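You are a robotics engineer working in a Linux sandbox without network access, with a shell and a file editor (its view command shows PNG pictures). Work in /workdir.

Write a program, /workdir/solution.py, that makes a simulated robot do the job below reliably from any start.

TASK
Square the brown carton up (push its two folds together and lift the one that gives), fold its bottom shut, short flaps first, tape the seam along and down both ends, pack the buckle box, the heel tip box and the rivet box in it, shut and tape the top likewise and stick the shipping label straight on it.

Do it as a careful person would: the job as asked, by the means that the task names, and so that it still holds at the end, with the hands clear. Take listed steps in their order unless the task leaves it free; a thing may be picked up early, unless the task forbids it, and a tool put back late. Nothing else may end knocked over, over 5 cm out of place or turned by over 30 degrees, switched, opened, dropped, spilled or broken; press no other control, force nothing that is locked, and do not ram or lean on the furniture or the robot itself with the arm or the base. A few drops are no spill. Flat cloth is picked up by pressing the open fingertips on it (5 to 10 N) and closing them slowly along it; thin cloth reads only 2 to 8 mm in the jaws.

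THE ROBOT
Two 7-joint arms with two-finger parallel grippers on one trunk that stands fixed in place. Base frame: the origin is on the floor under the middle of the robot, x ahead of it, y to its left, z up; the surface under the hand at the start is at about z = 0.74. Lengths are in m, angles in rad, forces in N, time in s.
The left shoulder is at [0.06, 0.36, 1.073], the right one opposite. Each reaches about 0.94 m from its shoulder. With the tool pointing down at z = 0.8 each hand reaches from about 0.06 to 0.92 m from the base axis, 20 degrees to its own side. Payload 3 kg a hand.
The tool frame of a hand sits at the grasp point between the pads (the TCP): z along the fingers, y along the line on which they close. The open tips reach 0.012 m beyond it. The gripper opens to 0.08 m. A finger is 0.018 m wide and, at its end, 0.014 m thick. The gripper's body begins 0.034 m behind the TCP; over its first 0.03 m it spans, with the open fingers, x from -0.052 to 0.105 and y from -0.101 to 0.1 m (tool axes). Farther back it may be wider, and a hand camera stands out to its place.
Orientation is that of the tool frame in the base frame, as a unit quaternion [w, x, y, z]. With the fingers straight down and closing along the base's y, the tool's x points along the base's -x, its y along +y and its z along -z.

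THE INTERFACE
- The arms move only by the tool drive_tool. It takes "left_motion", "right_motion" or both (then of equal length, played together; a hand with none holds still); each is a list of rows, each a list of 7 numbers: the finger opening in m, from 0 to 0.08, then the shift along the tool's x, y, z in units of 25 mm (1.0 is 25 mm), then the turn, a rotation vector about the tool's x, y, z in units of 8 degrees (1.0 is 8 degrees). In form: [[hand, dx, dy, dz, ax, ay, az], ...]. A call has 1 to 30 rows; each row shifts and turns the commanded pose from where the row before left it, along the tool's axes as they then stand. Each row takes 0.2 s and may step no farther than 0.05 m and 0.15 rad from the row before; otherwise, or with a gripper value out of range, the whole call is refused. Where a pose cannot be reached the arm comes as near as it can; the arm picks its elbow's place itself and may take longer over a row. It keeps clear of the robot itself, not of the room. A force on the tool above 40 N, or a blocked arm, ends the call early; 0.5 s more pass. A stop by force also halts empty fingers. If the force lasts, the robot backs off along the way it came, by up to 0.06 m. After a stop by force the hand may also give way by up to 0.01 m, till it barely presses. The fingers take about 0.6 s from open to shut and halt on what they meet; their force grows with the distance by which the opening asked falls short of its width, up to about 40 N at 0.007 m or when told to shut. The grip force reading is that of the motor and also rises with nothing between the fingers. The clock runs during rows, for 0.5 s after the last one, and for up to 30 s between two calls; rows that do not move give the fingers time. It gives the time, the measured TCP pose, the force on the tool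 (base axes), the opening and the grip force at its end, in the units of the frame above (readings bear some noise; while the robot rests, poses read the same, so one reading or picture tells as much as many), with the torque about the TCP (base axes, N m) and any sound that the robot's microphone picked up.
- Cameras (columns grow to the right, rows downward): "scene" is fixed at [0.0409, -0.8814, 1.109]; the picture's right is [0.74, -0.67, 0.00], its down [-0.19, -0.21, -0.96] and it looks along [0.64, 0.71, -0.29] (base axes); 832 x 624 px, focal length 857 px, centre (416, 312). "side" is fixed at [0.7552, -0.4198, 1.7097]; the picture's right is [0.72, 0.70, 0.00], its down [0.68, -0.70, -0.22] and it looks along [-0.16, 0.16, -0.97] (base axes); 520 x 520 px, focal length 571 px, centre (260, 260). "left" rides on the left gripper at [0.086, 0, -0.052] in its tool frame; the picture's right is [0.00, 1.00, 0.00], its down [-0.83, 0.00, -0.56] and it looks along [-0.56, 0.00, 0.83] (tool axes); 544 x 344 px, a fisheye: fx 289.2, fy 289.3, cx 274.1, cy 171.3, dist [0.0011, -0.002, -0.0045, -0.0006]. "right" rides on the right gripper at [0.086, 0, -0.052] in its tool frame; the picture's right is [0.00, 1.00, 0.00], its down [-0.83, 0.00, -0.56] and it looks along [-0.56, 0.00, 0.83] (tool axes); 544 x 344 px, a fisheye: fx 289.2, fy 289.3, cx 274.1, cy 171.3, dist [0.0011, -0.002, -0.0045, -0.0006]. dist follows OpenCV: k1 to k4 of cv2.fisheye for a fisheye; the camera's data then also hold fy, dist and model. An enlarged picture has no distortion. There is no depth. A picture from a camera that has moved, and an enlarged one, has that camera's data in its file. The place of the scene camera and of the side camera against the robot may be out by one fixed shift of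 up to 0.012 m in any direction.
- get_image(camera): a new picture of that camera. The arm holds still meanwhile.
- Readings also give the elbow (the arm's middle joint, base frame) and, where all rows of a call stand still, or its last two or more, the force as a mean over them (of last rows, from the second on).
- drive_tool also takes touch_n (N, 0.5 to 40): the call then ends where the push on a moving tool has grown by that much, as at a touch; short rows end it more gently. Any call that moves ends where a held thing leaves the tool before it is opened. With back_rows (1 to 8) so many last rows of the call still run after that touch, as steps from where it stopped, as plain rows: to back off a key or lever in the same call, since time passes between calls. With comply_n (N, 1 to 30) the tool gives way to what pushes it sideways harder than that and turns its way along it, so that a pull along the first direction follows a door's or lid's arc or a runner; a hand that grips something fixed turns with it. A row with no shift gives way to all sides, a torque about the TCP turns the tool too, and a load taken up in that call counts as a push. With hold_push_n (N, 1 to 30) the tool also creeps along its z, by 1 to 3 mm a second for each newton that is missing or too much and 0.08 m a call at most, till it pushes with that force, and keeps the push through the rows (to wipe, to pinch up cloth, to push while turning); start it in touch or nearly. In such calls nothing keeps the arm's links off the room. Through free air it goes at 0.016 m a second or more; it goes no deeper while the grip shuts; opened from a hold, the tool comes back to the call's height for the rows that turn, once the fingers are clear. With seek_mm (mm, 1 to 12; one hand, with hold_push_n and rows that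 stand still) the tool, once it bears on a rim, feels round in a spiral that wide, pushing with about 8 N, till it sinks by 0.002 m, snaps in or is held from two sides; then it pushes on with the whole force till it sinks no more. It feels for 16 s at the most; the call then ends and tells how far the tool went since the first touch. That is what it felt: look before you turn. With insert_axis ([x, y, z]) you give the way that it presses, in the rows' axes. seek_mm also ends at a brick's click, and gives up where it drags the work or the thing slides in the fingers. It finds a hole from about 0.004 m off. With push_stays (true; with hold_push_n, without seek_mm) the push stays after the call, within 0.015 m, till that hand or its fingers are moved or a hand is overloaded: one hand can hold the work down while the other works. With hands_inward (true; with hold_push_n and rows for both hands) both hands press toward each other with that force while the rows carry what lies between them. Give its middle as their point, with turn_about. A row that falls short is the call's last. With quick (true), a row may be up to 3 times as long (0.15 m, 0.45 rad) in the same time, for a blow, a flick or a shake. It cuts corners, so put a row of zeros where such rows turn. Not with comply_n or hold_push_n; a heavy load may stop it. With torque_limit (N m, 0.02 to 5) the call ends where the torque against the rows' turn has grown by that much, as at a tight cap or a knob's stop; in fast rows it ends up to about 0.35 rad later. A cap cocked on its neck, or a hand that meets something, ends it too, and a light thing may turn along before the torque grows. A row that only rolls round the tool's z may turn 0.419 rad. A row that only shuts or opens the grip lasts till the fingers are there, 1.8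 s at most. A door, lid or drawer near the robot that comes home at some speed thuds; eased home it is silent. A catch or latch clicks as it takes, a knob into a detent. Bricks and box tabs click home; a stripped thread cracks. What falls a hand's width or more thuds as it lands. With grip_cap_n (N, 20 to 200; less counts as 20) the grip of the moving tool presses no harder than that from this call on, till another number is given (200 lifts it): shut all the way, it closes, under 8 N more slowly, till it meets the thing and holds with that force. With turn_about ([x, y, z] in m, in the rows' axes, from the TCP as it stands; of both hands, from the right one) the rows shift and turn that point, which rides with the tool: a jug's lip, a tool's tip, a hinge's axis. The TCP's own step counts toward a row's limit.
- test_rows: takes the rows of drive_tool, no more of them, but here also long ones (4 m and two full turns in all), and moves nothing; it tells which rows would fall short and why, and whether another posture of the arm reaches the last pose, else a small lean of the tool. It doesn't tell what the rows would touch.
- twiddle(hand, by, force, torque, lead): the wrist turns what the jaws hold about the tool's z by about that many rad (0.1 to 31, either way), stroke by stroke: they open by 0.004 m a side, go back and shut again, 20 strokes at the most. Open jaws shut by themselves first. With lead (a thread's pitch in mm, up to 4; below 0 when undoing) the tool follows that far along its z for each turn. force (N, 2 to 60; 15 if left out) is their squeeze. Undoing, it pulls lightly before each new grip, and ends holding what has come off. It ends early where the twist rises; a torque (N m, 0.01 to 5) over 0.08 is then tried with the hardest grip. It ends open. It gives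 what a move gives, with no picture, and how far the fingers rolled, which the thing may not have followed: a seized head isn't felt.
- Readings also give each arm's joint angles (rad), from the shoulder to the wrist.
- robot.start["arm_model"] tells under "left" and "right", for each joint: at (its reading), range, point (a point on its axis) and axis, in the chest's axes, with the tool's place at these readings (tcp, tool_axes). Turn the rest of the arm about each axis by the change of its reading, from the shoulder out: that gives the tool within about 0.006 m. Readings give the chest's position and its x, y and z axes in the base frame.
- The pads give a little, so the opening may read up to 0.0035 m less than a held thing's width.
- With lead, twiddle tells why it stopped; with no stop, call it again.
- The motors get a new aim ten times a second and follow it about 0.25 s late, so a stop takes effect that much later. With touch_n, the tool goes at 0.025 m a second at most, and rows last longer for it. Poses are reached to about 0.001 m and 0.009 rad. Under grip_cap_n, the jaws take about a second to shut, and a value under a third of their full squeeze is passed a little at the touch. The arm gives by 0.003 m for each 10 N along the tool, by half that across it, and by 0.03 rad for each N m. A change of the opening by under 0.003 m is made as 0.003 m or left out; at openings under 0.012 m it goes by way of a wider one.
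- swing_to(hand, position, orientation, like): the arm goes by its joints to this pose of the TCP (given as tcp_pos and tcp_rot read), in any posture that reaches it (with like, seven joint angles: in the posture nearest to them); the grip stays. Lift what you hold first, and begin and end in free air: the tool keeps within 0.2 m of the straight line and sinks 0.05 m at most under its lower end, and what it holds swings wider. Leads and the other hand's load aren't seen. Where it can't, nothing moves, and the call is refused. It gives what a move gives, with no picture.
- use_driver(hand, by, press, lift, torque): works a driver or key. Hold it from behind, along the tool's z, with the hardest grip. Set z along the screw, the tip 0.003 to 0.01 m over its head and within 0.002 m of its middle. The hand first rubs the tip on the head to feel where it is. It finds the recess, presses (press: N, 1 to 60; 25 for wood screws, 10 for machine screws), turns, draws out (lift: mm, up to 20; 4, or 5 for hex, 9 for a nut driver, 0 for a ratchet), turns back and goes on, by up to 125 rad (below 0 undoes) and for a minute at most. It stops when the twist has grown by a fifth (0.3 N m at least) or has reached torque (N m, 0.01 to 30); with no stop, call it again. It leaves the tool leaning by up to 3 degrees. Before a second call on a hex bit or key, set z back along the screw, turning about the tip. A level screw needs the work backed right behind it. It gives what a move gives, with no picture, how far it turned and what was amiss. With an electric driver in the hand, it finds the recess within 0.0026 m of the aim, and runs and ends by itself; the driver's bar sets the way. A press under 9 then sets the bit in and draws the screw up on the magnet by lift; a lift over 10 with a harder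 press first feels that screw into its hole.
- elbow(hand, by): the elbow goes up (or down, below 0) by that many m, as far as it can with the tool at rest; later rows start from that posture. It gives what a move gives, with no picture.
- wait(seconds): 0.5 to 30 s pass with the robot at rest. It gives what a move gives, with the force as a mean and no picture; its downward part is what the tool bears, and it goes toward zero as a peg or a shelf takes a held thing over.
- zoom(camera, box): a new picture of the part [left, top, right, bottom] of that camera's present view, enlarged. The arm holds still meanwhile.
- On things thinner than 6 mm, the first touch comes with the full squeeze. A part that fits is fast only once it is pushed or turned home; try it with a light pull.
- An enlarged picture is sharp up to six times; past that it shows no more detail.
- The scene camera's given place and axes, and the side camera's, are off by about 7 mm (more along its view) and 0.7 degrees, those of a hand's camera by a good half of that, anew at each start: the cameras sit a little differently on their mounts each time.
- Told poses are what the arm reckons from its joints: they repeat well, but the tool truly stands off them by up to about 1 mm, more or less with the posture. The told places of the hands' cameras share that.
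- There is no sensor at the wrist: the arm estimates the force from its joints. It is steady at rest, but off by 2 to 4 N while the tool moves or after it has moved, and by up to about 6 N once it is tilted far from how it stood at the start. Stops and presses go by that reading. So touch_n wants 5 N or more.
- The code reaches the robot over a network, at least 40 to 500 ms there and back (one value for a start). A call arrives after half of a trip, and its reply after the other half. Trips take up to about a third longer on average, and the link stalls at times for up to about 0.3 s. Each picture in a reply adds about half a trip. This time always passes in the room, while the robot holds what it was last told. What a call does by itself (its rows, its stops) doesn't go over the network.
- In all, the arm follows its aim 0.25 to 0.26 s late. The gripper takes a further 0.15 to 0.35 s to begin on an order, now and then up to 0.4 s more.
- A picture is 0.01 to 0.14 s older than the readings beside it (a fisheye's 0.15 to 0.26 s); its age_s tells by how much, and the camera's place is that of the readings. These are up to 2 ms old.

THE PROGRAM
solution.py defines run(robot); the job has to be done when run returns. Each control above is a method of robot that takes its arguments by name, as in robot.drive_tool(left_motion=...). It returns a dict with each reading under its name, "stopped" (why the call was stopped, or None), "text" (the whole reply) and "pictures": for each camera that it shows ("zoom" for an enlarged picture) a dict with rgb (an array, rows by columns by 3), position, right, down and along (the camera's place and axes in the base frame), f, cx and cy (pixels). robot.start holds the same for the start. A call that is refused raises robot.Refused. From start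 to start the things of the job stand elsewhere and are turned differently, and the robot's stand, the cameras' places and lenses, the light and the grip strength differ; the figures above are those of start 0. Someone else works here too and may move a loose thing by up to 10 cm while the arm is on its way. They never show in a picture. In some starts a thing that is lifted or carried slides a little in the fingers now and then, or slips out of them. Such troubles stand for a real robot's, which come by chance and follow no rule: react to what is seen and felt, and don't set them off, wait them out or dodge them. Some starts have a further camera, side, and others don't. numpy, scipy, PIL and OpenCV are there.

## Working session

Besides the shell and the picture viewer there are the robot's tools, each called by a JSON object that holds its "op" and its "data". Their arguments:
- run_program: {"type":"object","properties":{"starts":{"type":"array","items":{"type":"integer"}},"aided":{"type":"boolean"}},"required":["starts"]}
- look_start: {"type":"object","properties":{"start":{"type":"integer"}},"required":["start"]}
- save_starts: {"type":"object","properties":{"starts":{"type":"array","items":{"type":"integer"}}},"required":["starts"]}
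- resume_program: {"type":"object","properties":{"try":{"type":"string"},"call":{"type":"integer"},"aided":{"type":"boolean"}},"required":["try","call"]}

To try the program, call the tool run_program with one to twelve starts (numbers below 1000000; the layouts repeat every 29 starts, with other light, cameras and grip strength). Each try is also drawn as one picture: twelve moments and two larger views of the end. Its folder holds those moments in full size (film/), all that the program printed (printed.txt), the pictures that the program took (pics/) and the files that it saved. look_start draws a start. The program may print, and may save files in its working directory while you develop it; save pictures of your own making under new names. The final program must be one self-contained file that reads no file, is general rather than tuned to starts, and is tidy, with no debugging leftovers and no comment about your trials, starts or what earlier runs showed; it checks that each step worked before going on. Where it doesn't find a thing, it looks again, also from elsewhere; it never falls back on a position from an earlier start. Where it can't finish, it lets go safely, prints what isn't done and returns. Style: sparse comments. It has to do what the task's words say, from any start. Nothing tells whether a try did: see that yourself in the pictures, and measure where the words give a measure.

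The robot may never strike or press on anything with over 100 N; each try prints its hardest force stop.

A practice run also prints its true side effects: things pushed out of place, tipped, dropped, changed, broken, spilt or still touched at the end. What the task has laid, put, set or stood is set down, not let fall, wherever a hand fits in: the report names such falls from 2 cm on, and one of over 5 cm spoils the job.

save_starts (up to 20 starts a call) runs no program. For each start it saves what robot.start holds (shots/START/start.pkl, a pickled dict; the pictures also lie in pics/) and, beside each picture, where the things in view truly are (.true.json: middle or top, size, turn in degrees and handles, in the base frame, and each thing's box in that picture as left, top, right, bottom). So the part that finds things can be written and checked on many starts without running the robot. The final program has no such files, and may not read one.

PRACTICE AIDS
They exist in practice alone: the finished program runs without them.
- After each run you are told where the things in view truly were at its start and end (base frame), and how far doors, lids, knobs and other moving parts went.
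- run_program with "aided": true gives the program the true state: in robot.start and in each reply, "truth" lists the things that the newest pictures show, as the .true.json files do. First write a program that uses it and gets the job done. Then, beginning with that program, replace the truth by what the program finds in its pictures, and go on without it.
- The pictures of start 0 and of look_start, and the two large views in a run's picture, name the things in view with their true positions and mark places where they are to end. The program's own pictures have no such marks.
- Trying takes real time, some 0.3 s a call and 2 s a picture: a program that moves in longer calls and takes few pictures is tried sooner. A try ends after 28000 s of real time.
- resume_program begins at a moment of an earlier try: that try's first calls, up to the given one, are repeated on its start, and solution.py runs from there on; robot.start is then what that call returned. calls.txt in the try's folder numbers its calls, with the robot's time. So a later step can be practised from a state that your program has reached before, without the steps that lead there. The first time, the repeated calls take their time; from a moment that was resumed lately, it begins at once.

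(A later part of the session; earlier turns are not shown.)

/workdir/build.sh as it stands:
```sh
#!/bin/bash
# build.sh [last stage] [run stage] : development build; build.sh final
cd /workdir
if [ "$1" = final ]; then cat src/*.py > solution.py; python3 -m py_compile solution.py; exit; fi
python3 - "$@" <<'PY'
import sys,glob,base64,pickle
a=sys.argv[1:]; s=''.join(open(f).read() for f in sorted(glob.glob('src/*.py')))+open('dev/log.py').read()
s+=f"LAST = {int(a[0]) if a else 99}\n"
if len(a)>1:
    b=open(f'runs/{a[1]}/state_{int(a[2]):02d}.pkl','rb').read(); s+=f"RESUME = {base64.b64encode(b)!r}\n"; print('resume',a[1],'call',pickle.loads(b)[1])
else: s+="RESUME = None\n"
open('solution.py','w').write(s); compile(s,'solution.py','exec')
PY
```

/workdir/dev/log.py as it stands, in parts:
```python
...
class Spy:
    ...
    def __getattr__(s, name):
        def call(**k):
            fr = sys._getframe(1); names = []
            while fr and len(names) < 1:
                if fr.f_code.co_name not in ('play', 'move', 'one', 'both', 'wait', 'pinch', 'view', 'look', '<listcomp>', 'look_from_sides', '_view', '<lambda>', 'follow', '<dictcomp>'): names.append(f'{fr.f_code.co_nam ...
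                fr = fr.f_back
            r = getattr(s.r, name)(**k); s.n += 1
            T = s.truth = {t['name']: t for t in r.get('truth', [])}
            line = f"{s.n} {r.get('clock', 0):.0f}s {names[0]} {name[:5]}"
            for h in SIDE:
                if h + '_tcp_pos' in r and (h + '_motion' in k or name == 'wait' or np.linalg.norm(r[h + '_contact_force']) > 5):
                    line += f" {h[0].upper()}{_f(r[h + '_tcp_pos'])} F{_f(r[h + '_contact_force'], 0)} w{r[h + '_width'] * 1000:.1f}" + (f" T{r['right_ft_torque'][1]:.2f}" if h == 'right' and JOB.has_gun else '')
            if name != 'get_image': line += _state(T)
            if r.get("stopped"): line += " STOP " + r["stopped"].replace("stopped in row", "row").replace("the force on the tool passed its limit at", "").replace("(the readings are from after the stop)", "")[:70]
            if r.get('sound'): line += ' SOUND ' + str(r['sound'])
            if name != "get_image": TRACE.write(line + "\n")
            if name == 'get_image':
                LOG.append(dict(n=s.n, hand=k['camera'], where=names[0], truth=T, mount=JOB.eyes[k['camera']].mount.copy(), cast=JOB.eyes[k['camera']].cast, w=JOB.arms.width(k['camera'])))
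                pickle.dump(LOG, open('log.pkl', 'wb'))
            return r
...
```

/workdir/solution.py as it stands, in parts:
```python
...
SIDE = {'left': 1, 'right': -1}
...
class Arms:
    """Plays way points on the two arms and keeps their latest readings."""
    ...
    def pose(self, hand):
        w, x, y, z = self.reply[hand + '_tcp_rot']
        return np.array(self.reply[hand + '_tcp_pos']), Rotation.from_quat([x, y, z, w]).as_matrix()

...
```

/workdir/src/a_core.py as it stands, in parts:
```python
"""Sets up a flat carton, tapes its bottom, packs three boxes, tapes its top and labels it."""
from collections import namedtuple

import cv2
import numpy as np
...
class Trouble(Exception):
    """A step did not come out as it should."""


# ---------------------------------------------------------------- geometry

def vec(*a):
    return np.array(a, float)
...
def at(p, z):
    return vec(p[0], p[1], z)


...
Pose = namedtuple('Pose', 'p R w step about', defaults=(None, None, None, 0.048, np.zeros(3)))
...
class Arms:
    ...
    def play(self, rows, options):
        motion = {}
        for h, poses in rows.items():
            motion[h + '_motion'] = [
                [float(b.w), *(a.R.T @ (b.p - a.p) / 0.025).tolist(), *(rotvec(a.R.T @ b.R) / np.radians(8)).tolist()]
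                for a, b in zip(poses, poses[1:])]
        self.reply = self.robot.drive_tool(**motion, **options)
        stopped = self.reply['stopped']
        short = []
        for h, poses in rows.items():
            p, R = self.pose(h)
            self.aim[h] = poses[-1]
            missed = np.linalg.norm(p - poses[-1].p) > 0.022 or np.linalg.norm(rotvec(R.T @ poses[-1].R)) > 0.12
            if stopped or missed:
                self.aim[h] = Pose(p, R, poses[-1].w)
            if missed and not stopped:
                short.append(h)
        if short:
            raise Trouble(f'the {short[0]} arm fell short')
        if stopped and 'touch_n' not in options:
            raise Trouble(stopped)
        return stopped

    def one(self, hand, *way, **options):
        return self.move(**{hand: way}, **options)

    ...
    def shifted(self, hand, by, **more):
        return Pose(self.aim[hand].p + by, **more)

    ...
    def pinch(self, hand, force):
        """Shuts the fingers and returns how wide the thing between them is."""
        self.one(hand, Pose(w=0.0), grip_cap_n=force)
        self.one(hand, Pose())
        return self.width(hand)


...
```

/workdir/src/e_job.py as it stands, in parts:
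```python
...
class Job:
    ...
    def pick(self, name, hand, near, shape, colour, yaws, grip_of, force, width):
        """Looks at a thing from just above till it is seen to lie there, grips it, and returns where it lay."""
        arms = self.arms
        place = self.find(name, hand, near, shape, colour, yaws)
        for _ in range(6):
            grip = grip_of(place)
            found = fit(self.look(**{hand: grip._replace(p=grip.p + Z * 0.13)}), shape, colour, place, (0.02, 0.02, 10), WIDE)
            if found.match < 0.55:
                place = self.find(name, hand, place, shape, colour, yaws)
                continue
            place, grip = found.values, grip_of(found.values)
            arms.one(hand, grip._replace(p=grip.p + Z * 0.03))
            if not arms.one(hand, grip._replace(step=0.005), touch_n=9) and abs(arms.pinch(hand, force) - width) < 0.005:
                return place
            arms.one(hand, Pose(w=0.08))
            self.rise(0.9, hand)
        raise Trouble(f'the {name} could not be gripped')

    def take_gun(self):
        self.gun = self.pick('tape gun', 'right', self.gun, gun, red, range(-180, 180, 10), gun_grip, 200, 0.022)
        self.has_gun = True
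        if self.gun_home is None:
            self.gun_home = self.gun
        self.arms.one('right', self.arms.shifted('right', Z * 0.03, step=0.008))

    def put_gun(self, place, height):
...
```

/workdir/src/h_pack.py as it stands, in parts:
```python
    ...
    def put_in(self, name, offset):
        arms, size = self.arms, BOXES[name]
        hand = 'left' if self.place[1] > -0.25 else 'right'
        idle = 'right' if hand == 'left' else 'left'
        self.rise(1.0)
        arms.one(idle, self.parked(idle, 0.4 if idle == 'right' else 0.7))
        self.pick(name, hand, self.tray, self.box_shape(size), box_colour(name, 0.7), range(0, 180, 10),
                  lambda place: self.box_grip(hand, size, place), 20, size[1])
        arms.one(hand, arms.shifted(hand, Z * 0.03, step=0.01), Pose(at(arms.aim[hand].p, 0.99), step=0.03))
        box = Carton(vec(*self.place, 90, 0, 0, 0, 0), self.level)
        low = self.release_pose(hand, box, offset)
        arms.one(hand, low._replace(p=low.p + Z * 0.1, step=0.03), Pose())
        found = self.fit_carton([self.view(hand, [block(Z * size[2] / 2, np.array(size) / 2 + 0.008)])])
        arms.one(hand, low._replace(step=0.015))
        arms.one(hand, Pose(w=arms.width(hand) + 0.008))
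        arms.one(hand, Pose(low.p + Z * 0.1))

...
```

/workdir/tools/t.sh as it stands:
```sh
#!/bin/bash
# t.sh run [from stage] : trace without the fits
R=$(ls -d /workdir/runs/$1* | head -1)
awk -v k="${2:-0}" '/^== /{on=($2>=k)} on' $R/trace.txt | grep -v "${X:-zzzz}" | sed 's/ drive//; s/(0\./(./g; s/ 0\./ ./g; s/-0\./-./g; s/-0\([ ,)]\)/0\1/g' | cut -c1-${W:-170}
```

{"op": "run_program", "data": {"starts": [7], "aided": true}}

```text
start 7: the program ran to its end; ended at 21 s after 18 calls; force stops 0; side effects: none; picture: runs/049_start7/film.png
truly, at the start (base frame, m): brown carton middle [0.536, -0.047, 0.742], turned -70.0 degrees; buckle box middle [0.615, 0.273, 0.766], turned -90.0 degrees; brown carton inside top [0.496, -0.062, 0.818], turned -70.0 degrees; heel tip box middle [0.527, 0.274, 0.767], turned -90.0 degrees; rivet box middle [0.443, 0.274, 0.764], turned -90.0 degrees; shipping label middle [0.705, 0.144, 0.815], turned -83.0 degrees; brown carton back wall middle [0.587, -0.188, 0.751], turned to 178.0 degrees (shut 90.0, open 0.0); brown carton right wall middle [0.597, -0.217, 0.744], turned to 2.0 degrees (shut 90.0, open 0.0); brown carton back top flap middle [0.668, -0.159, 0.751], turned to 0.0 degrees (shut 90.0, open 0.0); brown carton back bottom flap middle [0.506, -0.218, 0.751], turned to 0.0 degrees (shut 90.0, open 0.0); brown carton right top flap middle [0.675, -0.188, 0.744], turned to -0.0 degrees (shut 90.0, open 0.0); brown carton right bottom flap middle [0.52, -0.245, 0.744], turned to -0.0 degrees (shut 90.0, open 0.0); brown carton front top flap middle [0.617, -0.018, 0.742], turned to 0.0 degrees (shut 90.0, open 0.0); brown carton left wall middle [0.526, -0.019, 0.748], turned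 to 2.0 degrees (shut 90.0, open 0.0); brown carton front bottom flap middle [0.455, -0.077, 0.742], turned to 0.0 degrees (shut 90.0, open 0.0); order board middle [0.53, 0.284, 0.744], turned 180.0 degrees
truly, at the end (base frame, m): brown carton middle [0.536, -0.047, 0.742], turned -70.0 degrees; buckle box middle [0.615, 0.273, 0.766], turned -90.0 degrees; brown carton inside top [0.496, -0.062, 0.818], turned -70.0 degrees; heel tip box middle [0.527, 0.274, 0.767], turned -90.0 degrees; rivet box middle [0.443, 0.274, 0.764], turned -90.0 degrees; shipping label middle [0.705, 0.144, 0.815], turned -83.0 degrees; red tape gun middle [0.521, -0.502, 0.769], turned -6.0 degrees; brown carton right bottom flap middle [0.52, -0.245, 0.744], turned to -0.0 degrees (shut 90.0, open 0.0); brown carton back bottom flap middle [0.506, -0.218, 0.751], turned to 0.0 degrees (shut 90.0, open 0.0); brown carton left wall middle [0.526, -0.019, 0.748], turned to 2.0 degrees (shut 90.0, open 0.0); brown carton left bottom flap middle [0.448, -0.047, 0.748], turned to 0.0 degrees (shut 90.0, open 0.0); brown carton front bottom flap middle [0.455, -0.077, 0.742], turned to 0.0 degrees (shut 90.0, open 0.0); brown carton left top flap middle [0.603, 0.009, 0.748], turned to 0.0 degrees (shut 90.0, open 0.0); brown carton right wall middle [0.597, -0.217, 0.744], turned to 2.0 degrees (shut 90.0, open 0.0); brown carton front top flap middle [0.617, -0.018, 0.742], turned to 0.0 degrees (shut 90.0, open 0.0); brown carton back wall middle [0.587, -0.188, 0.751], turned to 178.0 degrees (shut 90.0, open 0.0)
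truly, parts that move: brown carton back wall turns from 90 (shut) to 0 (open) degrees: 178 at the start, 178 to 178 on the way, 178 at the end; brown carton right wall turns from 90 (shut) to 0 (open) degrees: 2 at the start, 2 to 2 on the way, 2 at the end; brown carton back top flap turns from 90 (shut) to 0 (open) degrees: 0 at the start, 0 to 0 on the way, 0 at the end; brown carton back bottom flap turns from 90 (shut) to 0 (open) degrees: 0 at the start, 0 to 0 on the way, 0 at the end; brown carton right top flap turns from 90 (shut) to 0 (open) degrees: -0 at the start, -0 to -0 on the way, -0 at the end; brown carton right bottom flap turns from 90 (shut) to 0 (open) degrees: -0 at the start, -0 to -0 on the way, -0 at the end; brown carton front top flap turns from 90 (shut) to 0 (open) degrees: 0 at the start, 0 to 0 on the way, 0 at the end; brown carton left wall turns from 90 (shut) to 0 (open) degrees: 2 at the start, 2 to 2 on the way, 2 at the end
FAILED 1 square_up: Trouble('stopped in row 4 (right hand): the held thing left the tool; the commanded pose is now the measured one') at square_up:938 lay_flat_ready:861 take_gun:794 one:191 move:162 play:187
```

```bash
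cd /workdir; tools/t.sh 049 0; ls runs/049_start7 runs/049_start7/pics; tail -5 runs/049_start7/calls.txt | cut -c1-400
```

```text
== 0 survey after call 0
1 2s survey:721 L(.451 .100 1.129) F(-2 0 -1) w80.0 R(.451 -.420 1.128) F(0 1 -1) w80.0 C(.536 -.047 .742) y-70 t0 w2 B:0,0,0,0 T:0,,0,
4 4s survey:724 L(.498 .100 1.145) F(-2 0 -1) w80.0 R(.498 -.420 1.145) F(1 0 0) w80.0 w2 B:0,0,0,0 T:0,,0,
   calibrate survey (.5593 -.1171) (-70.2) m1.00 (-4.3 .9 -.1 -.9 -.7 .1) (4.3 .1 2.9 2.9 -.0 -3.9)
   fit survey (.5286 .2837) (179.6) m0.79
   fit survey (.7519 .1486) (6.7) m0.73
   fit survey (.5269 -.4991) (-3.7) m0.90
== 1 square_up after call 6
7 9s find_tube:810 L(.478 -.001 1.047) F(-1 1 -1) w80.0 R(.477 -.234 1.047) F(0 -2 0) w80.0 w2 B:0,0,0,0 T:0,0,0,0
   fit find_tube (.5596 -.1164) (-70.2 2.3) m0.94
10 12s find:765 R(.453 -.488 1.001) F(0 0 0) w80.0 C(.536 -.047 .742) y-70 t0 w2 B:0,0,0,0 T:0,,0,0
   fit find (.5277 -.4995) (-4.7) m0.89
12 14s pick:777 R(.478 -.513 .899) F(0 0 1) w80.0 C(.536 -.047 .742) y-70 t0 w2 B:0,0,0,0 T:0,,0,
   fit pick (.5270 -.4994) (-4.3) m0.94
14 15s pick:782 R(.479 -.513 .798) F(0 0 1) w60.2 C(.536 -.047 .742) y-70 t0 w2 B:0,0,0,0 T:0,,0,
15 17s pick:783 R(.479 -.513 .769) F(0 0 1) w60.2 C(.536 -.047 .742) y-70 t0 w2 B:0,0,0,0 T:0,,0,
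16 19s pick:783 R(.478 -.513 .769) F(-2 0 7) w22.1 C(.536 -.047 .742) y-70 t0 w2 B:0,0,0,0 T:0,,0,
17 19s pick:783 R(.478 -.513 .769) F(1 -1 1) w22.1 C(.536 -.047 .742) y-70 t0 w2 B:0,0,0,0 T:0,,0,
18 21s take_gun:794 R(.478 -.513 .800) F(-1 0 -1) w0.0 T-.09 C(.536 -.047 .742) y-70 t0 w2 B:0,0,0,0 T:0,,0, STOP row 4 (right hand): the held thing left the tool; the co
FAILED 1 square_up: Trouble('stopped in row 4 (right hand): the held thing left the tool; the commanded pose is now the measured one') at square_up:938 lay_flat_ready:861
runs/049_start7:
calls.txt
film
film.png
log.pkl
pics
printed.txt
solution.py
state_00.pkl
state_01.pkl
trace.txt

runs/049_start7/pics:
000_left.json
000_left.png
000_right.json
000_right.png
000_scene.json
000_scene.png
000_side.json
000_side.png
002_left.json
002_left.png
003_right.json
003_right.png
005_left.json
005_left.png
006_right.json
006_right.png
009_left.json
009_left.png
010_right.json
010_right.png
012_right.json
012_right.png
014_right.json
014_right.png
14 14.9 s drive_tool
15 16.7 s drive_tool
16 18.6 s drive_tool
17 19.4 s drive_tool
18 21.1 s drive_tool
```

```bash
cd /workdir
python3 - <<'E'
p='src/a_core.py'; s=open(p).read()
s=s.replace('''    """A step did not come out as it should."""
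''','''    """A step did not come out as it should."""


class Slipped(Trouble):
    """A held thing has left the fingers."""
''')
s=s.replace('''        if short:
            raise''','''        if stopped and 'left the tool' in stopped:
            raise Slipped('a held thing slipped out')
        if short:
            raise''')
open(p,'w').write(s)
p='src/e_job.py'; s=open(p).read()
s=s.replace('''            if not arms.one(hand, grip._replace(step=0.005), touch_n=9) and abs(arms.pinch(hand, force) - width) < 0.005:
                return place
''','''            if not arms.one(hand, grip._replace(step=0.005), touch_n=9) and abs(arms.pinch(hand, force) - width) < 0.005:
                with suppress(Slipped):
                    arms.one(hand, Pose(grip.p + Z * 0.03, step=0.008))
                    return place
''')
s=s.replace('''        self.arms.one('right', self.arms.shifted('right', Z * 0.03, step=0.008))
''','')
s=s.replace('grips it, and returns where it lay','lifts it, and returns where it lay')
open(p,'w').write(s)
p='src/a_core.py'; s=open(p).read()
s=s.replace("from collections import namedtuple\n","from collections import namedtuple\nfrom contextlib import suppress\n")
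open(p,'w').write(s)
p='src/h_pack.py'; s=open(p).read()
s=s.replace("arms.one(hand, arms.shifted(hand, Z * 0.03, step=0.01), Pose(at(arms.aim[hand].p, 0.99), step=0.03))","arms.one(hand, Pose(at(arms.aim[hand].p, 0.99), step=0.03))")
open(p,'w').write(s)
E
./build.sh 4
```

```text
(no output)
```

{"op": "run_program", "data": {"starts": [7], "aided": true}}

```text
start 7: the program ran to its end; ended at 277 s after 135 calls; force stops 0; side effects: ct carton back bottom is still touched; ct gun is still touched; picture: runs/050_start7/film.png
truly, at the start (base frame, m): brown carton middle [0.536, -0.047, 0.742], turned -70.0 degrees; buckle box middle [0.615, 0.273, 0.766], turned -90.0 degrees; brown carton inside top [0.496, -0.062, 0.818], turned -70.0 degrees; heel tip box middle [0.527, 0.274, 0.767], turned -90.0 degrees; rivet box middle [0.443, 0.274, 0.764], turned -90.0 degrees; shipping label middle [0.705, 0.144, 0.815], turned -83.0 degrees; brown carton back wall middle [0.587, -0.188, 0.751], turned to 178.0 degrees (shut 90.0, open 0.0); brown carton right wall middle [0.597, -0.217, 0.744], turned to 2.0 degrees (shut 90.0, open 0.0); brown carton back top flap middle [0.668, -0.159, 0.751], turned to 0.0 degrees (shut 90.0, open 0.0); brown carton back bottom flap middle [0.506, -0.218, 0.751], turned to 0.0 degrees (shut 90.0, open 0.0); brown carton right top flap middle [0.675, -0.188, 0.744], turned to -0.0 degrees (shut 90.0, open 0.0); brown carton right bottom flap middle [0.52, -0.245, 0.744], turned to -0.0 degrees (shut 90.0, open 0.0); brown carton front top flap middle [0.617, -0.018, 0.742], turned to 0.0 degrees (shut 90.0, open 0.0); brown carton left wall middle [0.526, -0.019, 0.748], turned to 2.0 degrees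 (shut 90.0, open 0.0); brown carton front bottom flap middle [0.455, -0.077, 0.742], turned to 0.0 degrees (shut 90.0, open 0.0); order board middle [0.53, 0.284, 0.744], turned 180.0 degrees
truly, at the end (base frame, m): brown carton middle [0.527, -0.249, 0.864], turned 0.0 degrees; buckle box middle [0.615, 0.273, 0.766], turned -90.0 degrees; brown carton inside top [0.527, -0.172, 0.906], turned 0.0 degrees; heel tip box middle [0.527, 0.274, 0.767], turned -90.0 degrees; rivet box middle [0.443, 0.274, 0.764], turned -90.0 degrees; shipping label middle [0.705, 0.144, 0.815], turned -83.0 degrees; brown carton right bottom flap middle [0.596, -0.172, 0.908], turned to 90.0 degrees (shut 90.0, open 0.0); brown carton back bottom flap middle [0.527, -0.134, 0.912], turned to 90.3 degrees (shut 90.0, open 0.0); red tape gun middle [0.362, -0.168, 1.055], turned 0.0 degrees; brown carton back wall middle [0.527, -0.095, 0.864], turned to 90.3 degrees (shut 90.0, open 0.0); brown carton front bottom flap middle [0.527, -0.211, 0.912], turned to 90.3 degrees (shut 90.0, open 0.0); brown carton left bottom flap middle [0.459, -0.173, 0.908], turned to 90.0 degrees (shut 90.0, open 0.0); brown carton back top flap middle [0.527, -0.096, 0.778], turned to 1.4 degrees (shut 90.0, open 0.0); brown carton left wall middle [0.42, -0.173, 0.864], turned to 89.7 degrees (shut 90.0, open 0.0); brown carton front top flap middle [0.527, -0.249, 0.778], turned to 0.4 degrees (shut 90.0, open 0.0); brown carton left top flap middle [0.42, -0.173, 0.782], turned to 0.0 degrees (shut 90.0, open 0.0)
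truly, parts that move: brown carton back wall turns from 90 (shut) to 0 (open) degrees: 178 at the start, 45.5 to 178 on the way, 90.3 at the end; brown carton right wall turns from 90 (shut) to 0 (open) degrees: 2 at the start, 2 to 134.5 on the way, 89.7 at the end; brown carton back top flap turns from 90 (shut) to 0 (open) degrees: 0 at the start, 0 to 1.4 on the way, 1.4 at the end; brown carton back bottom flap turns from 90 (shut) to 0 (open) degrees: 0 at the start, -2.1 to 90.3 on the way, 90.3 at the end; brown carton right top flap turns from 90 (shut) to 0 (open) degrees: -0 at the start, -0 to -0 on the way, -0 at the end; brown carton right bottom flap turns from 90 (shut) to 0 (open) degrees: -0 at the start, -0 to 112.2 on the way, 90 at the end; brown carton front top flap turns from 90 (shut) to 0 (open) degrees: 0 at the start, -0.3 to 1.1 on the way, 0.4 at the end; brown carton left wall turns from 90 (shut) to 0 (open) degrees: 2 at the start, 2 to 134.5 on the way, 89.7 at the end
FAILED 4 tape_shut: Trouble('the right arm fell short') at tape_shut:1199 tape_seam:1184 one:198 move:167 play:192
```

```bash
cd /workdir; X=rise: tools/t.sh 050 1
```

```text
== 1 square_up after call 6
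7 9s find_tube:818 L(.478 -.000 1.047) F(-1 0 -1) w80.0 R(.478 -.234 1.047) F(1 -1 0) w80.0 w2 B:0,0,0,0 T:0,0,0,0
   fit find_tube (.5592 -.1167) (-70.4 2.1) m0.97
10 12s find:772 R(.453 -.489 1.001) F(0 1 2) w80.0 C(.536 -.047 .742) y-70 t0 w2 B:0,0,0,0 T:0,,0,0
   fit find (.5275 -.5001) (-4.4) m0.90
12 14s pick:784 R(.480 -.514 .899) F(-1 0 1) w80.0 C(.536 -.047 .742) y-70 t0 w2 B:0,0,0,0 T:0,,0,
   fit pick (.5276 -.4991) (-4.3) m0.93
14 15s pick:789 R(.479 -.514 .799) F(0 0 0) w60.2 C(.536 -.047 .742) y-70 t0 w2 B:0,0,0,0 T:0,,0,
15 17s pick:790 R(.479 -.513 .768) F(-1 -1 1) w60.2 C(.536 -.047 .742) y-70 t0 w2 B:0,0,0,0 T:0,,0,
16 19s pick:790 R(.479 -.513 .768) F(-2 -1 2) w22.1 C(.536 -.047 .742) y-70 t0 w2 B:0,0,0,0 T:0,,0,
17 20s pick:790 R(.479 -.513 .768) F(-1 0 2) w22.1 C(.536 -.047 .742) y-70 t0 w2 B:0,0,0,0 T:0,,0,
18 21s pick:792 R(.479 -.513 .799) F(-2 0 -5) w22.1 C(.536 -.047 .742) y-70 t0 w2 B:0,0,0,0 T:0,,0,
19 22s put_gun:807 R(.479 -.534 .789) F(0 0 -4) w22.1 T0.25 C(.536 -.047 .742) y-70 t0 w2 B:0,0,0,0 T:0,,0,
20 24s put_gun:808 R(.479 -.534 .769) F(-1 -1 -4) w22.1 T0.24 C(.536 -.047 .742) y-70 t0 w2 B:0,0,0,0 T:0,,0,
21 25s put_gun:809 R(.479 -.534 .769) F(0 -1 1) w60.2 T0.10 C(.536 -.047 .742) y-70 t0 w2 B:0,0,0,0 T:0,,0,
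23 29s find_tube:818 L(.478 .000 1.048) F(-1 1 -1) w80.0 R(.478 -.233 1.047) F(-1 0 0) w80.0 C(.536 -.047 .742) y-70 t0 w2 B:0,0,0,0 T:0,,0,0
   fit find_tube (.5594 -.1171) (-70.3 2.1) m0.98
26 32s drag_flat:857 L(.471 .213 1.081) F(0 1 -1) w80.0 R(.559 -.117 .950) F(0 -1 1) w80.0 C(.536 -.047 .742) y-70 t0 w2 B:0,0,0,0 T:0,,0,0
27 34s drag_flat:858 R(.560 -.117 .764) F(-5 -2 12) w80.0 C(.536 -.047 .742) y-70 t0 w2 B:0,0,0,0 T:0,,0,0
28 38s drag_flat:859 R(.525 -.170 .779) F(-1 -1 1) w80.0 C(.524 -.096 .742) y-87 t0 w2 B:0,0,0,0 T:0,,0,0
30 42s find_tube:818 L(.443 -.053 1.047) F(0 0 0) w80.0 R(.444 -.287 1.047) F(-1 0 0) w80.0 C(.524 -.096 .742) y-87 t0 w2 B:0,0,0,0 T:0,0,,0
   fit find_tube (.5257 -.1702) (-87.6 2.1) m0.98
33 44s calibrate_eyes:882 L(.422 -.040 .987) F(0 -2 -1) w80.0 R(.422 -.300 .987) F(0 0 1) w80.0 w2 B:0,0,0,0 T:0,0,0,0
36 48s calibrate_eyes:882 L(.575 -.055 .986) F(-2 0 0) w80.0 R(.575 -.284 .986) F(-1 -1 1) w80.0 w2 B:0,0,0,0 T:0,0,0,0
39 50s calibrate_eyes:882 L(.486 -.058 .987) F(0 0 -1) w80.0 R(.486 -.282 .986) F(-1 1 0) w80.0 w2 B:0,0,0,0 T:0,0,0,0
   calibrate calibrate_eyes (.5277 -.1708) (-87.2) m0.99 (-2.3 3.9 1.9 2.9 -4.5 -1.5) (-.2 3.7 3.4 5.5 -.3 -1.1)
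42 58s open_tube:903 L(.519 .027 .754) F(0 0 0) w40.0 R(.537 -.370 .758) F(-1 0 2) w40.0 C(.524 -.096 .742) y-87 t0 w2 B:0,0,0, T:0,0,0,
43 64s open_tube:911 L(.520 .012 .753) F(-1 16 1) w40.0 R(.538 -.358 .805) F(0 -13 2) w40.0 C(.526 -.102 .742) y-87 t0 w20 B:0,0,0,0 T:0,0,0,
44 69s open_tube:917 L(.524 -.076 .756) F(-2 7 -2) w40.0 R(.537 -.336 .901) F(1 -3 11) w40.0 C(.529 -.195 .746) y-87 t3 w83 B:0,0,,0 T:0,0,0,0
45 70s bear:215 L(.524 -.076 .756) F(-2 7 -2) w40.0 R(.537 -.336 .901) F(0 -4 16) w40.0 C(.529 -.195 .747) y-87 t3 w83 B:0,0,,0 T:0,0,0,0
46 72s overfold:932 L(.519 .022 .957) F(-1 0 -2) w40.0 R(.537 -.315 .903) F(-2 -4 12) w40.0 C(.529 -.194 .742) y-87 t0 w88 B:0,0,,0 T:0,0,0,0
47 76s overfold:934 R(.529 -.211 .863) F(0 -2 0) w40.0 C(.528 -.200 .742) y-87 t0 w134 B:,0,0,0 T:0,0,0,0
48 84s overfold:935 wait L(.519 .021 .957) F(-1 0 -1) w40.0 R(.529 -.212 .863) F(0 -1 0) w40.0 C(.528 -.200 .742) y-87 t0 w134 B:,0,0,0 T:0,0,0,0
49 90s overfold:936 R(.537 -.353 .903) F(-1 2 1) w40.0 C(.528 -.194 .742) y-87 t0 w90 B:0,0,,0 T:0,0,,0
50 91s overfold:937 R(.538 -.383 .953) F(0 1 1) w40.0 C(.528 -.194 .742) y-87 t0 w90 B:0,0,,0 T:0,0,,0
51 95s find_tube:818 L(.448 -.079 1.048) F(0 -1 -1) w80.0 R(.448 -.313 1.048) F(0 -2 -1) w80.0 C(.528 -.194 .742) y-87 t0 w90 B:0,0,0,0 T:0,0,,0
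   fit find_tube (.5278 -.1938) (-87.4 90.6) m0.92
== 2 stand_up after call 53
54 96s find_tube:818 L(.446 -.076 1.048) F(-1 -1 -1) w80.0 R(.447 -.310 1.049) F(0 -2 -1) w80.0 C(.528 -.194 .742) y-87 t0 w90 B:0,0,0,0 T:0,0,,0
   fit find_tube (.5279 -.1937) (-87.4 90.6) m0.94
57 101s upend:967 L(.388 -.048 1.026) F(5 -2 4) w40.0 R(.471 -.593 1.081) F(-1 1 -2) w80.0 C(.528 -.194 .742) y-87 t0 w90 B:0,0,0,0 T:0,,,0
58 105s upend:968 L(.428 -.197 .895) F(4 -2 3) w40.0 C(.528 -.194 .742) y-87 t0 w90 B:0,0,0,0 T:0,0,,0
59 108s upend:969 L(.428 -.197 .895) F(4 -2 3) w3.5 C(.527 -.194 .742) y-87 t0 w90 B:0,0,0,0 T:0,0,,0
60 109s upend:969 L(.428 -.197 .895) F(4 -2 3) w3.5 C(.527 -.194 .742) y-87 t0 w90 B:0,0,0,0 T:0,0,,0
61 115s upend:972 L(.486 -.103 1.055) F(-1 1 -2) w3.5 C(.536 -.246 .950) y30 t88 w79 B:0,0,0,-2 T:0,0,,0
62 118s upend:972 L(.448 -.170 .977) F(-1 0 -1) w3.5 C(.598 -.197 .872) y90 t88 w79 B:0,0,0,-2 T:0,0,,0
63 120s upend:976 L(.448 -.171 .963) F(-1 0 0) w3.5 C(.600 -.197 .864) y90 t90 w79 B:0,0,0,0 T:0,0,,0
64 121s upend:977 L(.448 -.171 .963) F(-2 0 -1) w30.4 C(.600 -.198 .864) y90 t90 w79 B:0,0,0,0 T:0,0,,0
== 3 fold_flaps after call 64
66 124s find_carton:1041 L(.477 -.037 1.119) F(0 1 -1) w80.0 R(.477 -.301 1.119) F(0 0 -1) w80.0 C(.600 -.198 .864) y90 t90 w79 B:0,0,0,0 T:0,0,,0
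   fit fit_carton (.5239 -.1845) (90.1 79.4 .1 .4 .1 .6) m0.95
69 128s fold_short_flaps:1078 L(.498 -.043 .964) F(-2 2 0) w0.0 R(.499 -.326 .965) F(1 0 3) w0.0 C(.600 -.198 .864) y90 t90 w79 B:0,0,0,0 T:0,0,,0
70 134s fold_short_flaps:1079 L(.499 -.122 .912) F(-1 3 5) w0.0 R(.500 -.246 .912) F(3 0 5) w0.0 C(.602 -.188 .864) y90 t90 w90 B:109,112,0,0 T:0,0,,0
71 143s fold_short_flaps:1081 wait L(.499 -.122 .912) F(-2 3 5) w0.0 R(.500 -.246 .912) F(2 -2 6) w0.0 C(.602 -.188 .864) y90 t90 w90 B:108,112,0,0 T:0,0,,0
72 146s fold_short_flaps:1082 L(.499 -.109 .956) F(0 1 -1) w0.0 R(.499 -.259 .957) F(1 1 2) w0.0 C(.601 -.188 .864) y90 t90 w89 B:64,66,0,0 T:0,0,,1
73 148s fold_short_flaps:1083 L(.499 -.010 1.036) F(-1 -1 0) w0.0 R(.500 -.358 1.037) F(0 -1 0) w0.0 C(.601 -.188 .864) y90 t90 w89 B:64,66,0,0 T:0,0,,1
74 151s find_carton:1041 L(.476 -.052 1.117) F(0 0 -1) w79.7 R(.477 -.315 1.119) F(-1 -2 0) w80.0 C(.601 -.188 .864) y90 t90 w89 B:64,66,0,0 T:0,0,,1
   fit fit_carton (.5244 -.1877) (90.1 89.1 .5 67.2 .0 65.5) m0.89
77 154s turn_carton:1053 L(.470 .142 1.081) F(0 0 0) w79.7 R(.601 -.185 1.057) F(-1 0 -1) w30.4 C(.601 -.188 .864) y90 t90 w89 B:64,66,0,0 T:0,0,0,
78 156s turn_carton:1054 R(.601 -.187 .967) F(-2 0 1) w30.4 C(.601 -.188 .864) y90 t90 w89 B:64,66,0,0 T:0,0,0,
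79 157s turn_carton:1055 R(.601 -.187 .967) F(-1 0 1) w3.2 C(.601 -.188 .864) y90 t90 w89 B:64,66,0,0 T:0,0,0,
80 158s turn_carton:1055 R(.601 -.187 .967) F(-2 0 1) w3.2 C(.601 -.188 .864) y90 t90 w89 B:64,66,0,0 T:0,0,0,
81 162s turn_carton:1062 R(.525 -.246 .969) F(0 0 0) w3.2 C(.523 -.247 .866) y0 t91 w89 B:64,66,-1,0 T:0,0,0,
82 163s turn_carton:1063 R(.525 -.246 .969) F(0 0 0) w30.4 C(.523 -.247 .864) y0 t90 w88 B:64,66,-1,0 T:0,0,0,
84 168s find_carton:1041 L(.477 -.037 1.118) F(-1 0 -2) w79.7 R(.477 -.302 1.119) F(-1 -1 1) w79.7 C(.523 -.247 .864) y0 t90 w88 B:64,66,-1,0 T:0,,0,1
   fit fit_carton (.5250 -.1709) (-.3 88.7 -.4 63.7 .0 50.1) m0.98
87 174s fold_long_flaps:1096 L(.388 -.093 .969) F(4 -2 3) w29.4 R(.525 -.210 1.051) F(-2 -2 0) w79.7 C(.523 -.247 .864) y0 t90 w88 B:64,66,-1,0 T:0,,0,1
88 176s fold_long_flaps:1098 L(.388 -.093 .969) F(5 -2 3) w29.4 R(.525 -.210 .922) F(-2 -2 6) w79.7 C(.523 -.248 .864) y0 t90 w89 B:90,90,-1,0 T:0,0,0,
89 178s fold_long_flaps:1099 L(.428 -.094 .968) F(5 -2 1) w29.4 R(.525 -.210 .922) F(-2 -1 6) w79.7 C(.523 -.248 .864) y0 t90 w89 B:90,90,-1,0 T:0,0,0,
90 180s fold_long_flaps:1100 L(.428 -.094 .968) F(5 -2 1) w2.9 R(.525 -.210 .922) F(-2 0 6) w79.7 C(.523 -.247 .864) y0 t90 w89 B:90,90,-1,0 T:0,0,0,
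91 180s fold_long_flaps:1100 L(.428 -.094 .968) F(5 -3 1) w2.9 R(.525 -.210 .922) F(-2 -1 6) w79.7 C(.523 -.247 .864) y0 t90 w89 B:90,90,-1,0 T:0,0,0,
92 183s fold_long_flaps:1102 L(.428 -.129 .956) F(3 -2 4) w2.9 R(.525 -.210 .922) F(-1 1 6) w79.7 C(.523 -.247 .864) y0 t90 w89 B:90,90,-1,39 T:0,0,0,
93 185s fold_long_flaps:1103 L(.428 -.129 .956) F(5 -1 5) w2.9 R(.524 -.211 1.051) F(-1 0 0) w79.7 C(.523 -.247 .864) y0 t90 w89 B:84,88,-1,39 T:0,,0,1
94 187s fold_long_flaps:1104 L(.428 -.144 .934) F(6 -1 5) w2.9 C(.523 -.246 .864) y0 t90 w88 B:88,89,-1,67 T:0,,0,1
95 193s fold_long_flaps:1106 L(.428 -.143 .934) F(4 1 3) w2.9 R(.525 -.216 .958) F(-1 -4 10) w40.0 C(.524 -.243 .864) y1 t90 w88 B:88,89,46,67 T:0,,1,1
96 196s fold_long_flaps:1106 L(.428 -.143 .933) F(4 2 3) w2.9 R(.525 -.202 .933) F(0 -5 6) w39.7 C(.524 -.243 .864) y1 t90 w88 B:90,89,84,67 T:0,0,0,
97 200s fold_long_flaps:1109 wait L(.428 -.143 .934) F(4 2 3) w2.9 R(.525 -.202 .933) F(0 -4 6) w39.7 C(.524 -.243 .864) y1 t90 w88 B:90,89,84,67 T:0,0,0,
98 202s fold_long_flaps:1110 L(.428 -.144 .934) F(5 -2 4) w2.9 R(.525 -.225 .965) F(-1 1 1) w39.7 C(.524 -.245 .864) y0 t90 w89 B:88,89,47,67 T:0,,1,1
99 204s fold_long_flaps:1111 L(.428 -.144 .935) F(5 -1 4) w2.9 R(.524 -.375 1.065) F(0 1 0) w39.7 C(.524 -.245 .864) y0 t90 w89 B:88,89,47,67 T:0,,1,1
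100 207s fold_long_flaps:1112 L(.428 -.129 .956) F(4 -4 3) w25.0 C(.527 -.246 .864) y0 t90 w90 B:87,86,45,39 T:0,,1,1
101 208s fold_long_flaps:1113 L(.418 -.155 .986) F(6 -1 2) w25.0 C(.527 -.246 .864) y0 t90 w90 B:87,86,45,39 T:0,,1,1
102 210s fold_long_flaps:1114 L(.418 -.154 1.086) F(6 -3 1) w25.0 C(.527 -.246 .864) y0 t90 w90 B:87,86,45,39 T:0,,1,
103 215s find_carton:1041 L(.477 -.039 1.119) F(-1 1 -1) w79.7 R(.476 -.303 1.119) F(-1 -2 0) w79.7 C(.527 -.246 .864) y0 t90 w90 B:87,86,45,39 T:0,,1,1
   fit fit_carton (.5281 -.1698) (.1 89.2 45.3 83.1 38.5 75.8) m0.95
== 4 tape_shut after call 105
106 216s find_carton:1041 L(.480 -.037 1.119) F(-2 1 -1) w79.7 R(.479 -.302 1.120) F(-2 0 0) w79.7 C(.527 -.246 .864) y0 t90 w90 B:87,86,45,39 T:0,,1,1
   fit fit_carton (.5277 -.1694) (-.0 89.6 45.7 84.1 38.7 75.6) m0.97
109 220s hold_shut:1139 L(.468 -.168 1.080) F(-1 -1 -2) w79.7 R(.471 -.500 1.082) F(1 0 0) w79.7 C(.527 -.246 .864) y0 t90 w90 B:87,86,45,39 T:0,,1,1
110 224s hold_shut:1140 L(.468 -.169 .926) F(0 0 10) w33.3 C(.527 -.250 .864) y0 t90 w90 B:90,90,90,90 T:0,,1,1
111 225s bear:215 L(.468 -.169 .926) F(-1 1 11) w33.3 C(.527 -.250 .864) y0 t90 w90 B:90,90,90,90 T:0,,1,1
112 228s find:772 L(.468 -.169 .926) F(-1 1 11) w33.3 R(.454 -.507 1.003) F(-1 0 1) w79.7 C(.527 -.250 .864) y0 t90 w90 B:90,90,90,90 T:0,,1,1
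   fit find (.5305 -.5206) (-3.5) m0.95
114 229s pick:784 L(.468 -.169 .926) F(0 0 11) w33.3 R(.483 -.536 .901) F(-1 -1 0) w79.7 C(.527 -.250 .864) y0 t90 w90 B:90,90,90,90 T:0,,,1
   fit pick (.5313 -.5202) (-3.6) m0.96
116 231s pick:789 L(.468 -.168 .926) F(0 1 10) w33.3 R(.483 -.536 .800) F(-1 1 0) w59.8 C(.527 -.249 .864) y0 t90 w90 B:90,90,90,90 T:0,,,1
117 232s pick:790 L(.468 -.168 .926) F(-1 0 10) w33.3 R(.484 -.535 .770) F(0 0 1) w59.8 C(.527 -.249 .864) y0 t90 w90 B:90,90,90,90 T:0,,,1
118 234s pick:790 L(.468 -.168 .926) F(-1 0 10) w33.3 R(.484 -.535 .771) F(-2 1 0) w22.1 C(.527 -.249 .864) y0 t90 w90 B:90,90,90,90 T:0,,,1
119 235s pick:790 L(.468 -.168 .926) F(-1 0 10) w33.3 R(.484 -.535 .771) F(-3 0 2) w22.1 C(.527 -.249 .864) y0 t90 w90 B:90,90,90,90 T:0,,,1
120 236s pick:792 L(.468 -.168 .926) F(-1 0 10) w33.3 R(.483 -.535 .801) F(-1 -1 -6) w22.1 C(.527 -.250 .864) y0 t90 w90 B:90,90,90,90 T:0,,,1
122 244s tape_seam:1169 L(.468 -.168 .926) F(0 0 10) w33.3 R(.699 -.169 1.052) F(0 0 -2) w22.1 T0.55 C(.527 -.249 .864) y0 t90 w90 B:90,90,90,90 T:0,,,1
123 246s roll_onto_wall:1155 L(.468 -.168 .926) F(-1 0 10) w33.3 R(.682 -.170 1.054) F(6 0 -3) w22.1 T-.24 C(.527 -.250 .864) y0 t90 w90 B:90,90,90,90 T:0,,,1
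124 246s roll_onto_wall:1155 L(.468 -.168 .926) F(-1 0 10) w33.3 R(.682 -.170 1.053) F(7 0 -4) w22.1 T-.49 C(.527 -.250 .864) y0 t90 w90 B:90,90,90,90 T:0,,,1
125 250s tape_seam:1173 L(.468 -.168 .926) F(0 0 9) w33.3 R(.674 -.169 1.105) F(2 1 -2) w22.1 T0.48 C(.527 -.250 .864) y0 t90 w90 B:90,90,90,90 T:0,,,1
126 252s tape_seam:1178 L(.468 -.168 .926) F(0 0 9) w33.6 R(.642 -.170 1.100) F(3 1 5) w22.1 T0.83 C(.527 -.249 .864) y0 t90 w90 B:90,90,90,90 T:0,,,1
127 255s tape_seam:1179 L(.468 .030 1.002) F(0 0 -2) w33.9 R(.641 -.170 1.100) F(3 -1 8) w22.1 T0.89 C(.527 -.249 .864) y0 t90 w90 B:90,90,90,90 T:0,,,1
128 261s tape_seam:1180 R(.493 -.170 1.112) F(4 1 5) w22.1 T0.29 C(.527 -.249 .864) y0 t90 w90 B:90,90,90,90 T:0,,,1
129 268s tape_seam:1180 R(.351 -.170 1.082) F(4 0 6) w21.8 T-.24 C(.527 -.249 .864) y0 t90 w90 B:90,90,90,90 T:0,,,1
130 270s tape_seam:1180 R(.320 -.171 1.069) F(2 -1 8) w21.8 T-.52 C(.527 -.249 .864) y0 t90 w90 B:90,90,90,90 T:0,,,1
131 274s tape_seam:1182 L(.582 -.121 .928) F(-3 1 4) w49.9 R(.320 -.170 1.069) F(1 0 7) w21.8 T-.42 C(.527 -.250 .864) y0 t90 w90 B:90,90,90,90 T:,0,,1
132 275s bear:215 L(.582 -.121 .928) F(-4 1 10) w49.9 R(.320 -.170 1.069) F(1 0 7) w21.8 T-.47 C(.527 -.250 .864) y0 t90 w90 B:90,90,90,90 T:,0,,1
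133 276s bear:215 L(.582 -.121 .928) F(-4 1 9) w49.9 R(.320 -.170 1.069) F(1 0 7) w21.8 T-.45 C(.527 -.250 .864) y0 t90 w90 B:90,90,90,90 T:,0,,1
134 277s bear:215 L(.582 -.121 .928) F(-5 1 11) w49.9 R(.320 -.170 1.069) F(1 0 7) w21.8 T-.45 C(.527 -.250 .864) y0 t90 w90 B:90,90,90,90 T:,0,,1
135 277s tape_seam:1184 L(.582 -.120 .928) F(-3 1 12) w49.9 R(.319 -.170 1.069) F(1 0 9) w21.8 T-.41 C(.527 -.249 .864) y0 t90 w90 B:90,90,90,90 T:,0,,1
FAILED 4 tape_shut: Trouble('the right arm fell short') at tape_shut:1199 tape_seam:1184 one:198 move:167 play:192
```

```bash
cd /workdir; python3 - <<'E'
p='/workdir/dev/log.py'; s=open(p).read()
s=s.replace('''            if r.get('sound'):''','''            if 'short' in r.get('text', '')[:400] and name == 'drive_tool': line += '\\n   TEXT ' + r['text'][:400].replace('\\n', ' ').split('clock')[0] + str([r.get(h + '_joint angles') for h in SIDE if h + '_motion' in k])
            if r.get('sound'):''')
open(p,'w').write(s)
E
cat > tools/x.sh <<'E'
#!/bin/bash
# x.sh file : src + an ad hoc run()
cd /workdir; cat src/*.py $1 > solution.py; python3 -m py_compile solution.py
E
chmod +x tools/x.sh; cat > /tmp/e.py <<'E'
np.set_printoptions(precision=3, suppress=True, linewidth=250)
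def run(robot):
    a=Arms(robot); r=robot.start
    print(r['right_joint angles'],r['right_elbow'],r['left_joint angles'],r['left_elbow'])
    p,R=a.pose('right')
    def rows(d,n=6): return [[0.0,*(R.T@np.array(d)/0.025/n).tolist(),0,0,0]]*n
    for d in ((-0.03,0,0),(-0.03,0,-0.06),(-0.03,-0.08,-0.06)):
        print(d,robot.test_rows(right_motion=rows(d))['text'][:500])
E
tools/x.sh /tmp/e.py
```

```text
(no output)
```

{"op": "resume_program", "data": {"try": "050_start7", "call": 134}}

```text
start 7: the program ran to its end; ended at 277 s after 3 calls; force stops 0; side effects: ct carton back bottom is still touched; ct gun is still touched; picture: runs/051_start7/film.png
truly, at the start (base frame, m): brown carton middle [0.536, -0.047, 0.742], turned -70.0 degrees; buckle box middle [0.615, 0.273, 0.766], turned -90.0 degrees; brown carton inside top [0.496, -0.062, 0.818], turned -70.0 degrees; heel tip box middle [0.527, 0.274, 0.767], turned -90.0 degrees; rivet box middle [0.443, 0.274, 0.764], turned -90.0 degrees; shipping label middle [0.705, 0.144, 0.815], turned -83.0 degrees; brown carton back wall middle [0.587, -0.188, 0.751], turned to 178.0 degrees (shut 90.0, open 0.0); brown carton right wall middle [0.597, -0.217, 0.744], turned to 2.0 degrees (shut 90.0, open 0.0); brown carton back top flap middle [0.668, -0.159, 0.751], turned to 0.0 degrees (shut 90.0, open 0.0); brown carton back bottom flap middle [0.506, -0.218, 0.751], turned to 0.0 degrees (shut 90.0, open 0.0); brown carton right top flap middle [0.675, -0.188, 0.744], turned to -0.0 degrees (shut 90.0, open 0.0); brown carton right bottom flap middle [0.52, -0.245, 0.744], turned to -0.0 degrees (shut 90.0, open 0.0); brown carton front top flap middle [0.617, -0.018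, 0.742], turned to 0.0 degrees (shut 90.0, open 0.0); brown carton left wall middle [0.526, -0.019, 0.748], turned to 2.0 degrees (shut 90.0, open 0.0); brown carton front bottom flap middle [0.455, -0.077, 0.742], turned to 0.0 degrees (shut 90.0, open 0.0); order board middle [0.53, 0.284, 0.744], turned 180.0 degrees
truly, at the end (base frame, m): brown carton middle [0.527, -0.25, 0.864], turned 0.0 degrees; buckle box middle [0.615, 0.273, 0.766], turned -90.0 degrees; brown carton inside top [0.527, -0.173, 0.906], turned 0.0 degrees; heel tip box middle [0.527, 0.274, 0.767], turned -90.0 degrees; rivet box middle [0.443, 0.274, 0.764], turned -90.0 degrees; shipping label middle [0.705, 0.144, 0.815], turned -83.0 degrees; brown carton back bottom flap middle [0.527, -0.134, 0.912], turned to 90.3 degrees (shut 90.0, open 0.0); red tape gun middle [0.364, -0.168, 1.055], turned 0.0 degrees; brown carton back wall middle [0.527, -0.096, 0.864], turned to 90.3 degrees (shut 90.0, open 0.0); brown carton front bottom flap middle [0.527, -0.211, 0.912], turned to 90.3 degrees (shut 90.0, open 0.0); brown carton left bottom flap middle [0.459, -0.173, 0.908], turned to 90.0 degrees (shut 90.0, open 0.0); brown carton back top flap middle [0.527, -0.097, 0.778], turned to 1.0 degrees (shut 90.0, open 0.0); brown carton left wall middle [0.42, -0.173, 0.864], turned to 89.7 degrees (shut 90.0, open 0.0); brown carton front top flap middle [0.527, -0.249, 0.778], turned to 0.8 degrees (shut 90.0, open 0.0); brown carton left top flap middle [0.42, -0.173, 0.782], turned to 0.0 degrees (shut 90.0, open 0.0); carton leaflet middle [0.9, -0.234, 0.873], turned -94.0 degrees
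truly, parts that move: brown carton back wall turns from 90 (shut) to 0 (open) degrees: 178 at the start, 45.5 to 178 on the way, 90.3 at the end; brown carton right wall turns from 90 (shut) to 0 (open) degrees: 2 at the start, 2 to 134.5 on the way, 89.7 at the end; brown carton back top flap turns from 90 (shut) to 0 (open) degrees: 0 at the start, 0 to 1.3 on the way, 1 at the end; brown carton back bottom flap turns from 90 (shut) to 0 (open) degrees: 0 at the start, -2.1 to 90.3 on the way, 90.3 at the end; brown carton right top flap turns from 90 (shut) to 0 (open) degrees: -0 at the start, -0 to -0 on the way, -0 at the end; brown carton right bottom flap turns from 90 (shut) to 0 (open) degrees: -0 at the start, -0 to 112.2 on the way, 90 at the end; brown carton front top flap turns from 90 (shut) to 0 (open) degrees: 0 at the start, -0.3 to 1.1 on the way, 0.8 at the end; brown carton left wall turns from 90 (shut) to 0 (open) degrees: 2 at the start, 2 to 134.5 on the way, 89.7 at the end
[0.414, -0.641, -0.494, 3.035, 1.393, 1.346, -0.159] [-0.0439, -0.448, 1.3701] [-1.859, -0.686, 2.443, 1.682, 0.948, 0.873, -1.44] [0.1821, 0.136, 1.2769]
(-0.03, 0, 0) right hand would fall short: row 1, 3, 4, 5, 6 (row 1: joint 4 at its end (1 is at the shoulder); short by 0.003 m and 0.0 rad; another posture of the arm reaches the last pose)
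(-0.03, 0, -0.06) right hand would fall short: row 1, 2, 3, 4, 5, 6 (row 1: joint 4 at its end (1 is at the shoulder); short by 0.007 m and 0.0 rad; another posture of the arm reaches the last pose)
(-0.03, -0.08, -0.06) every row is in reach
```

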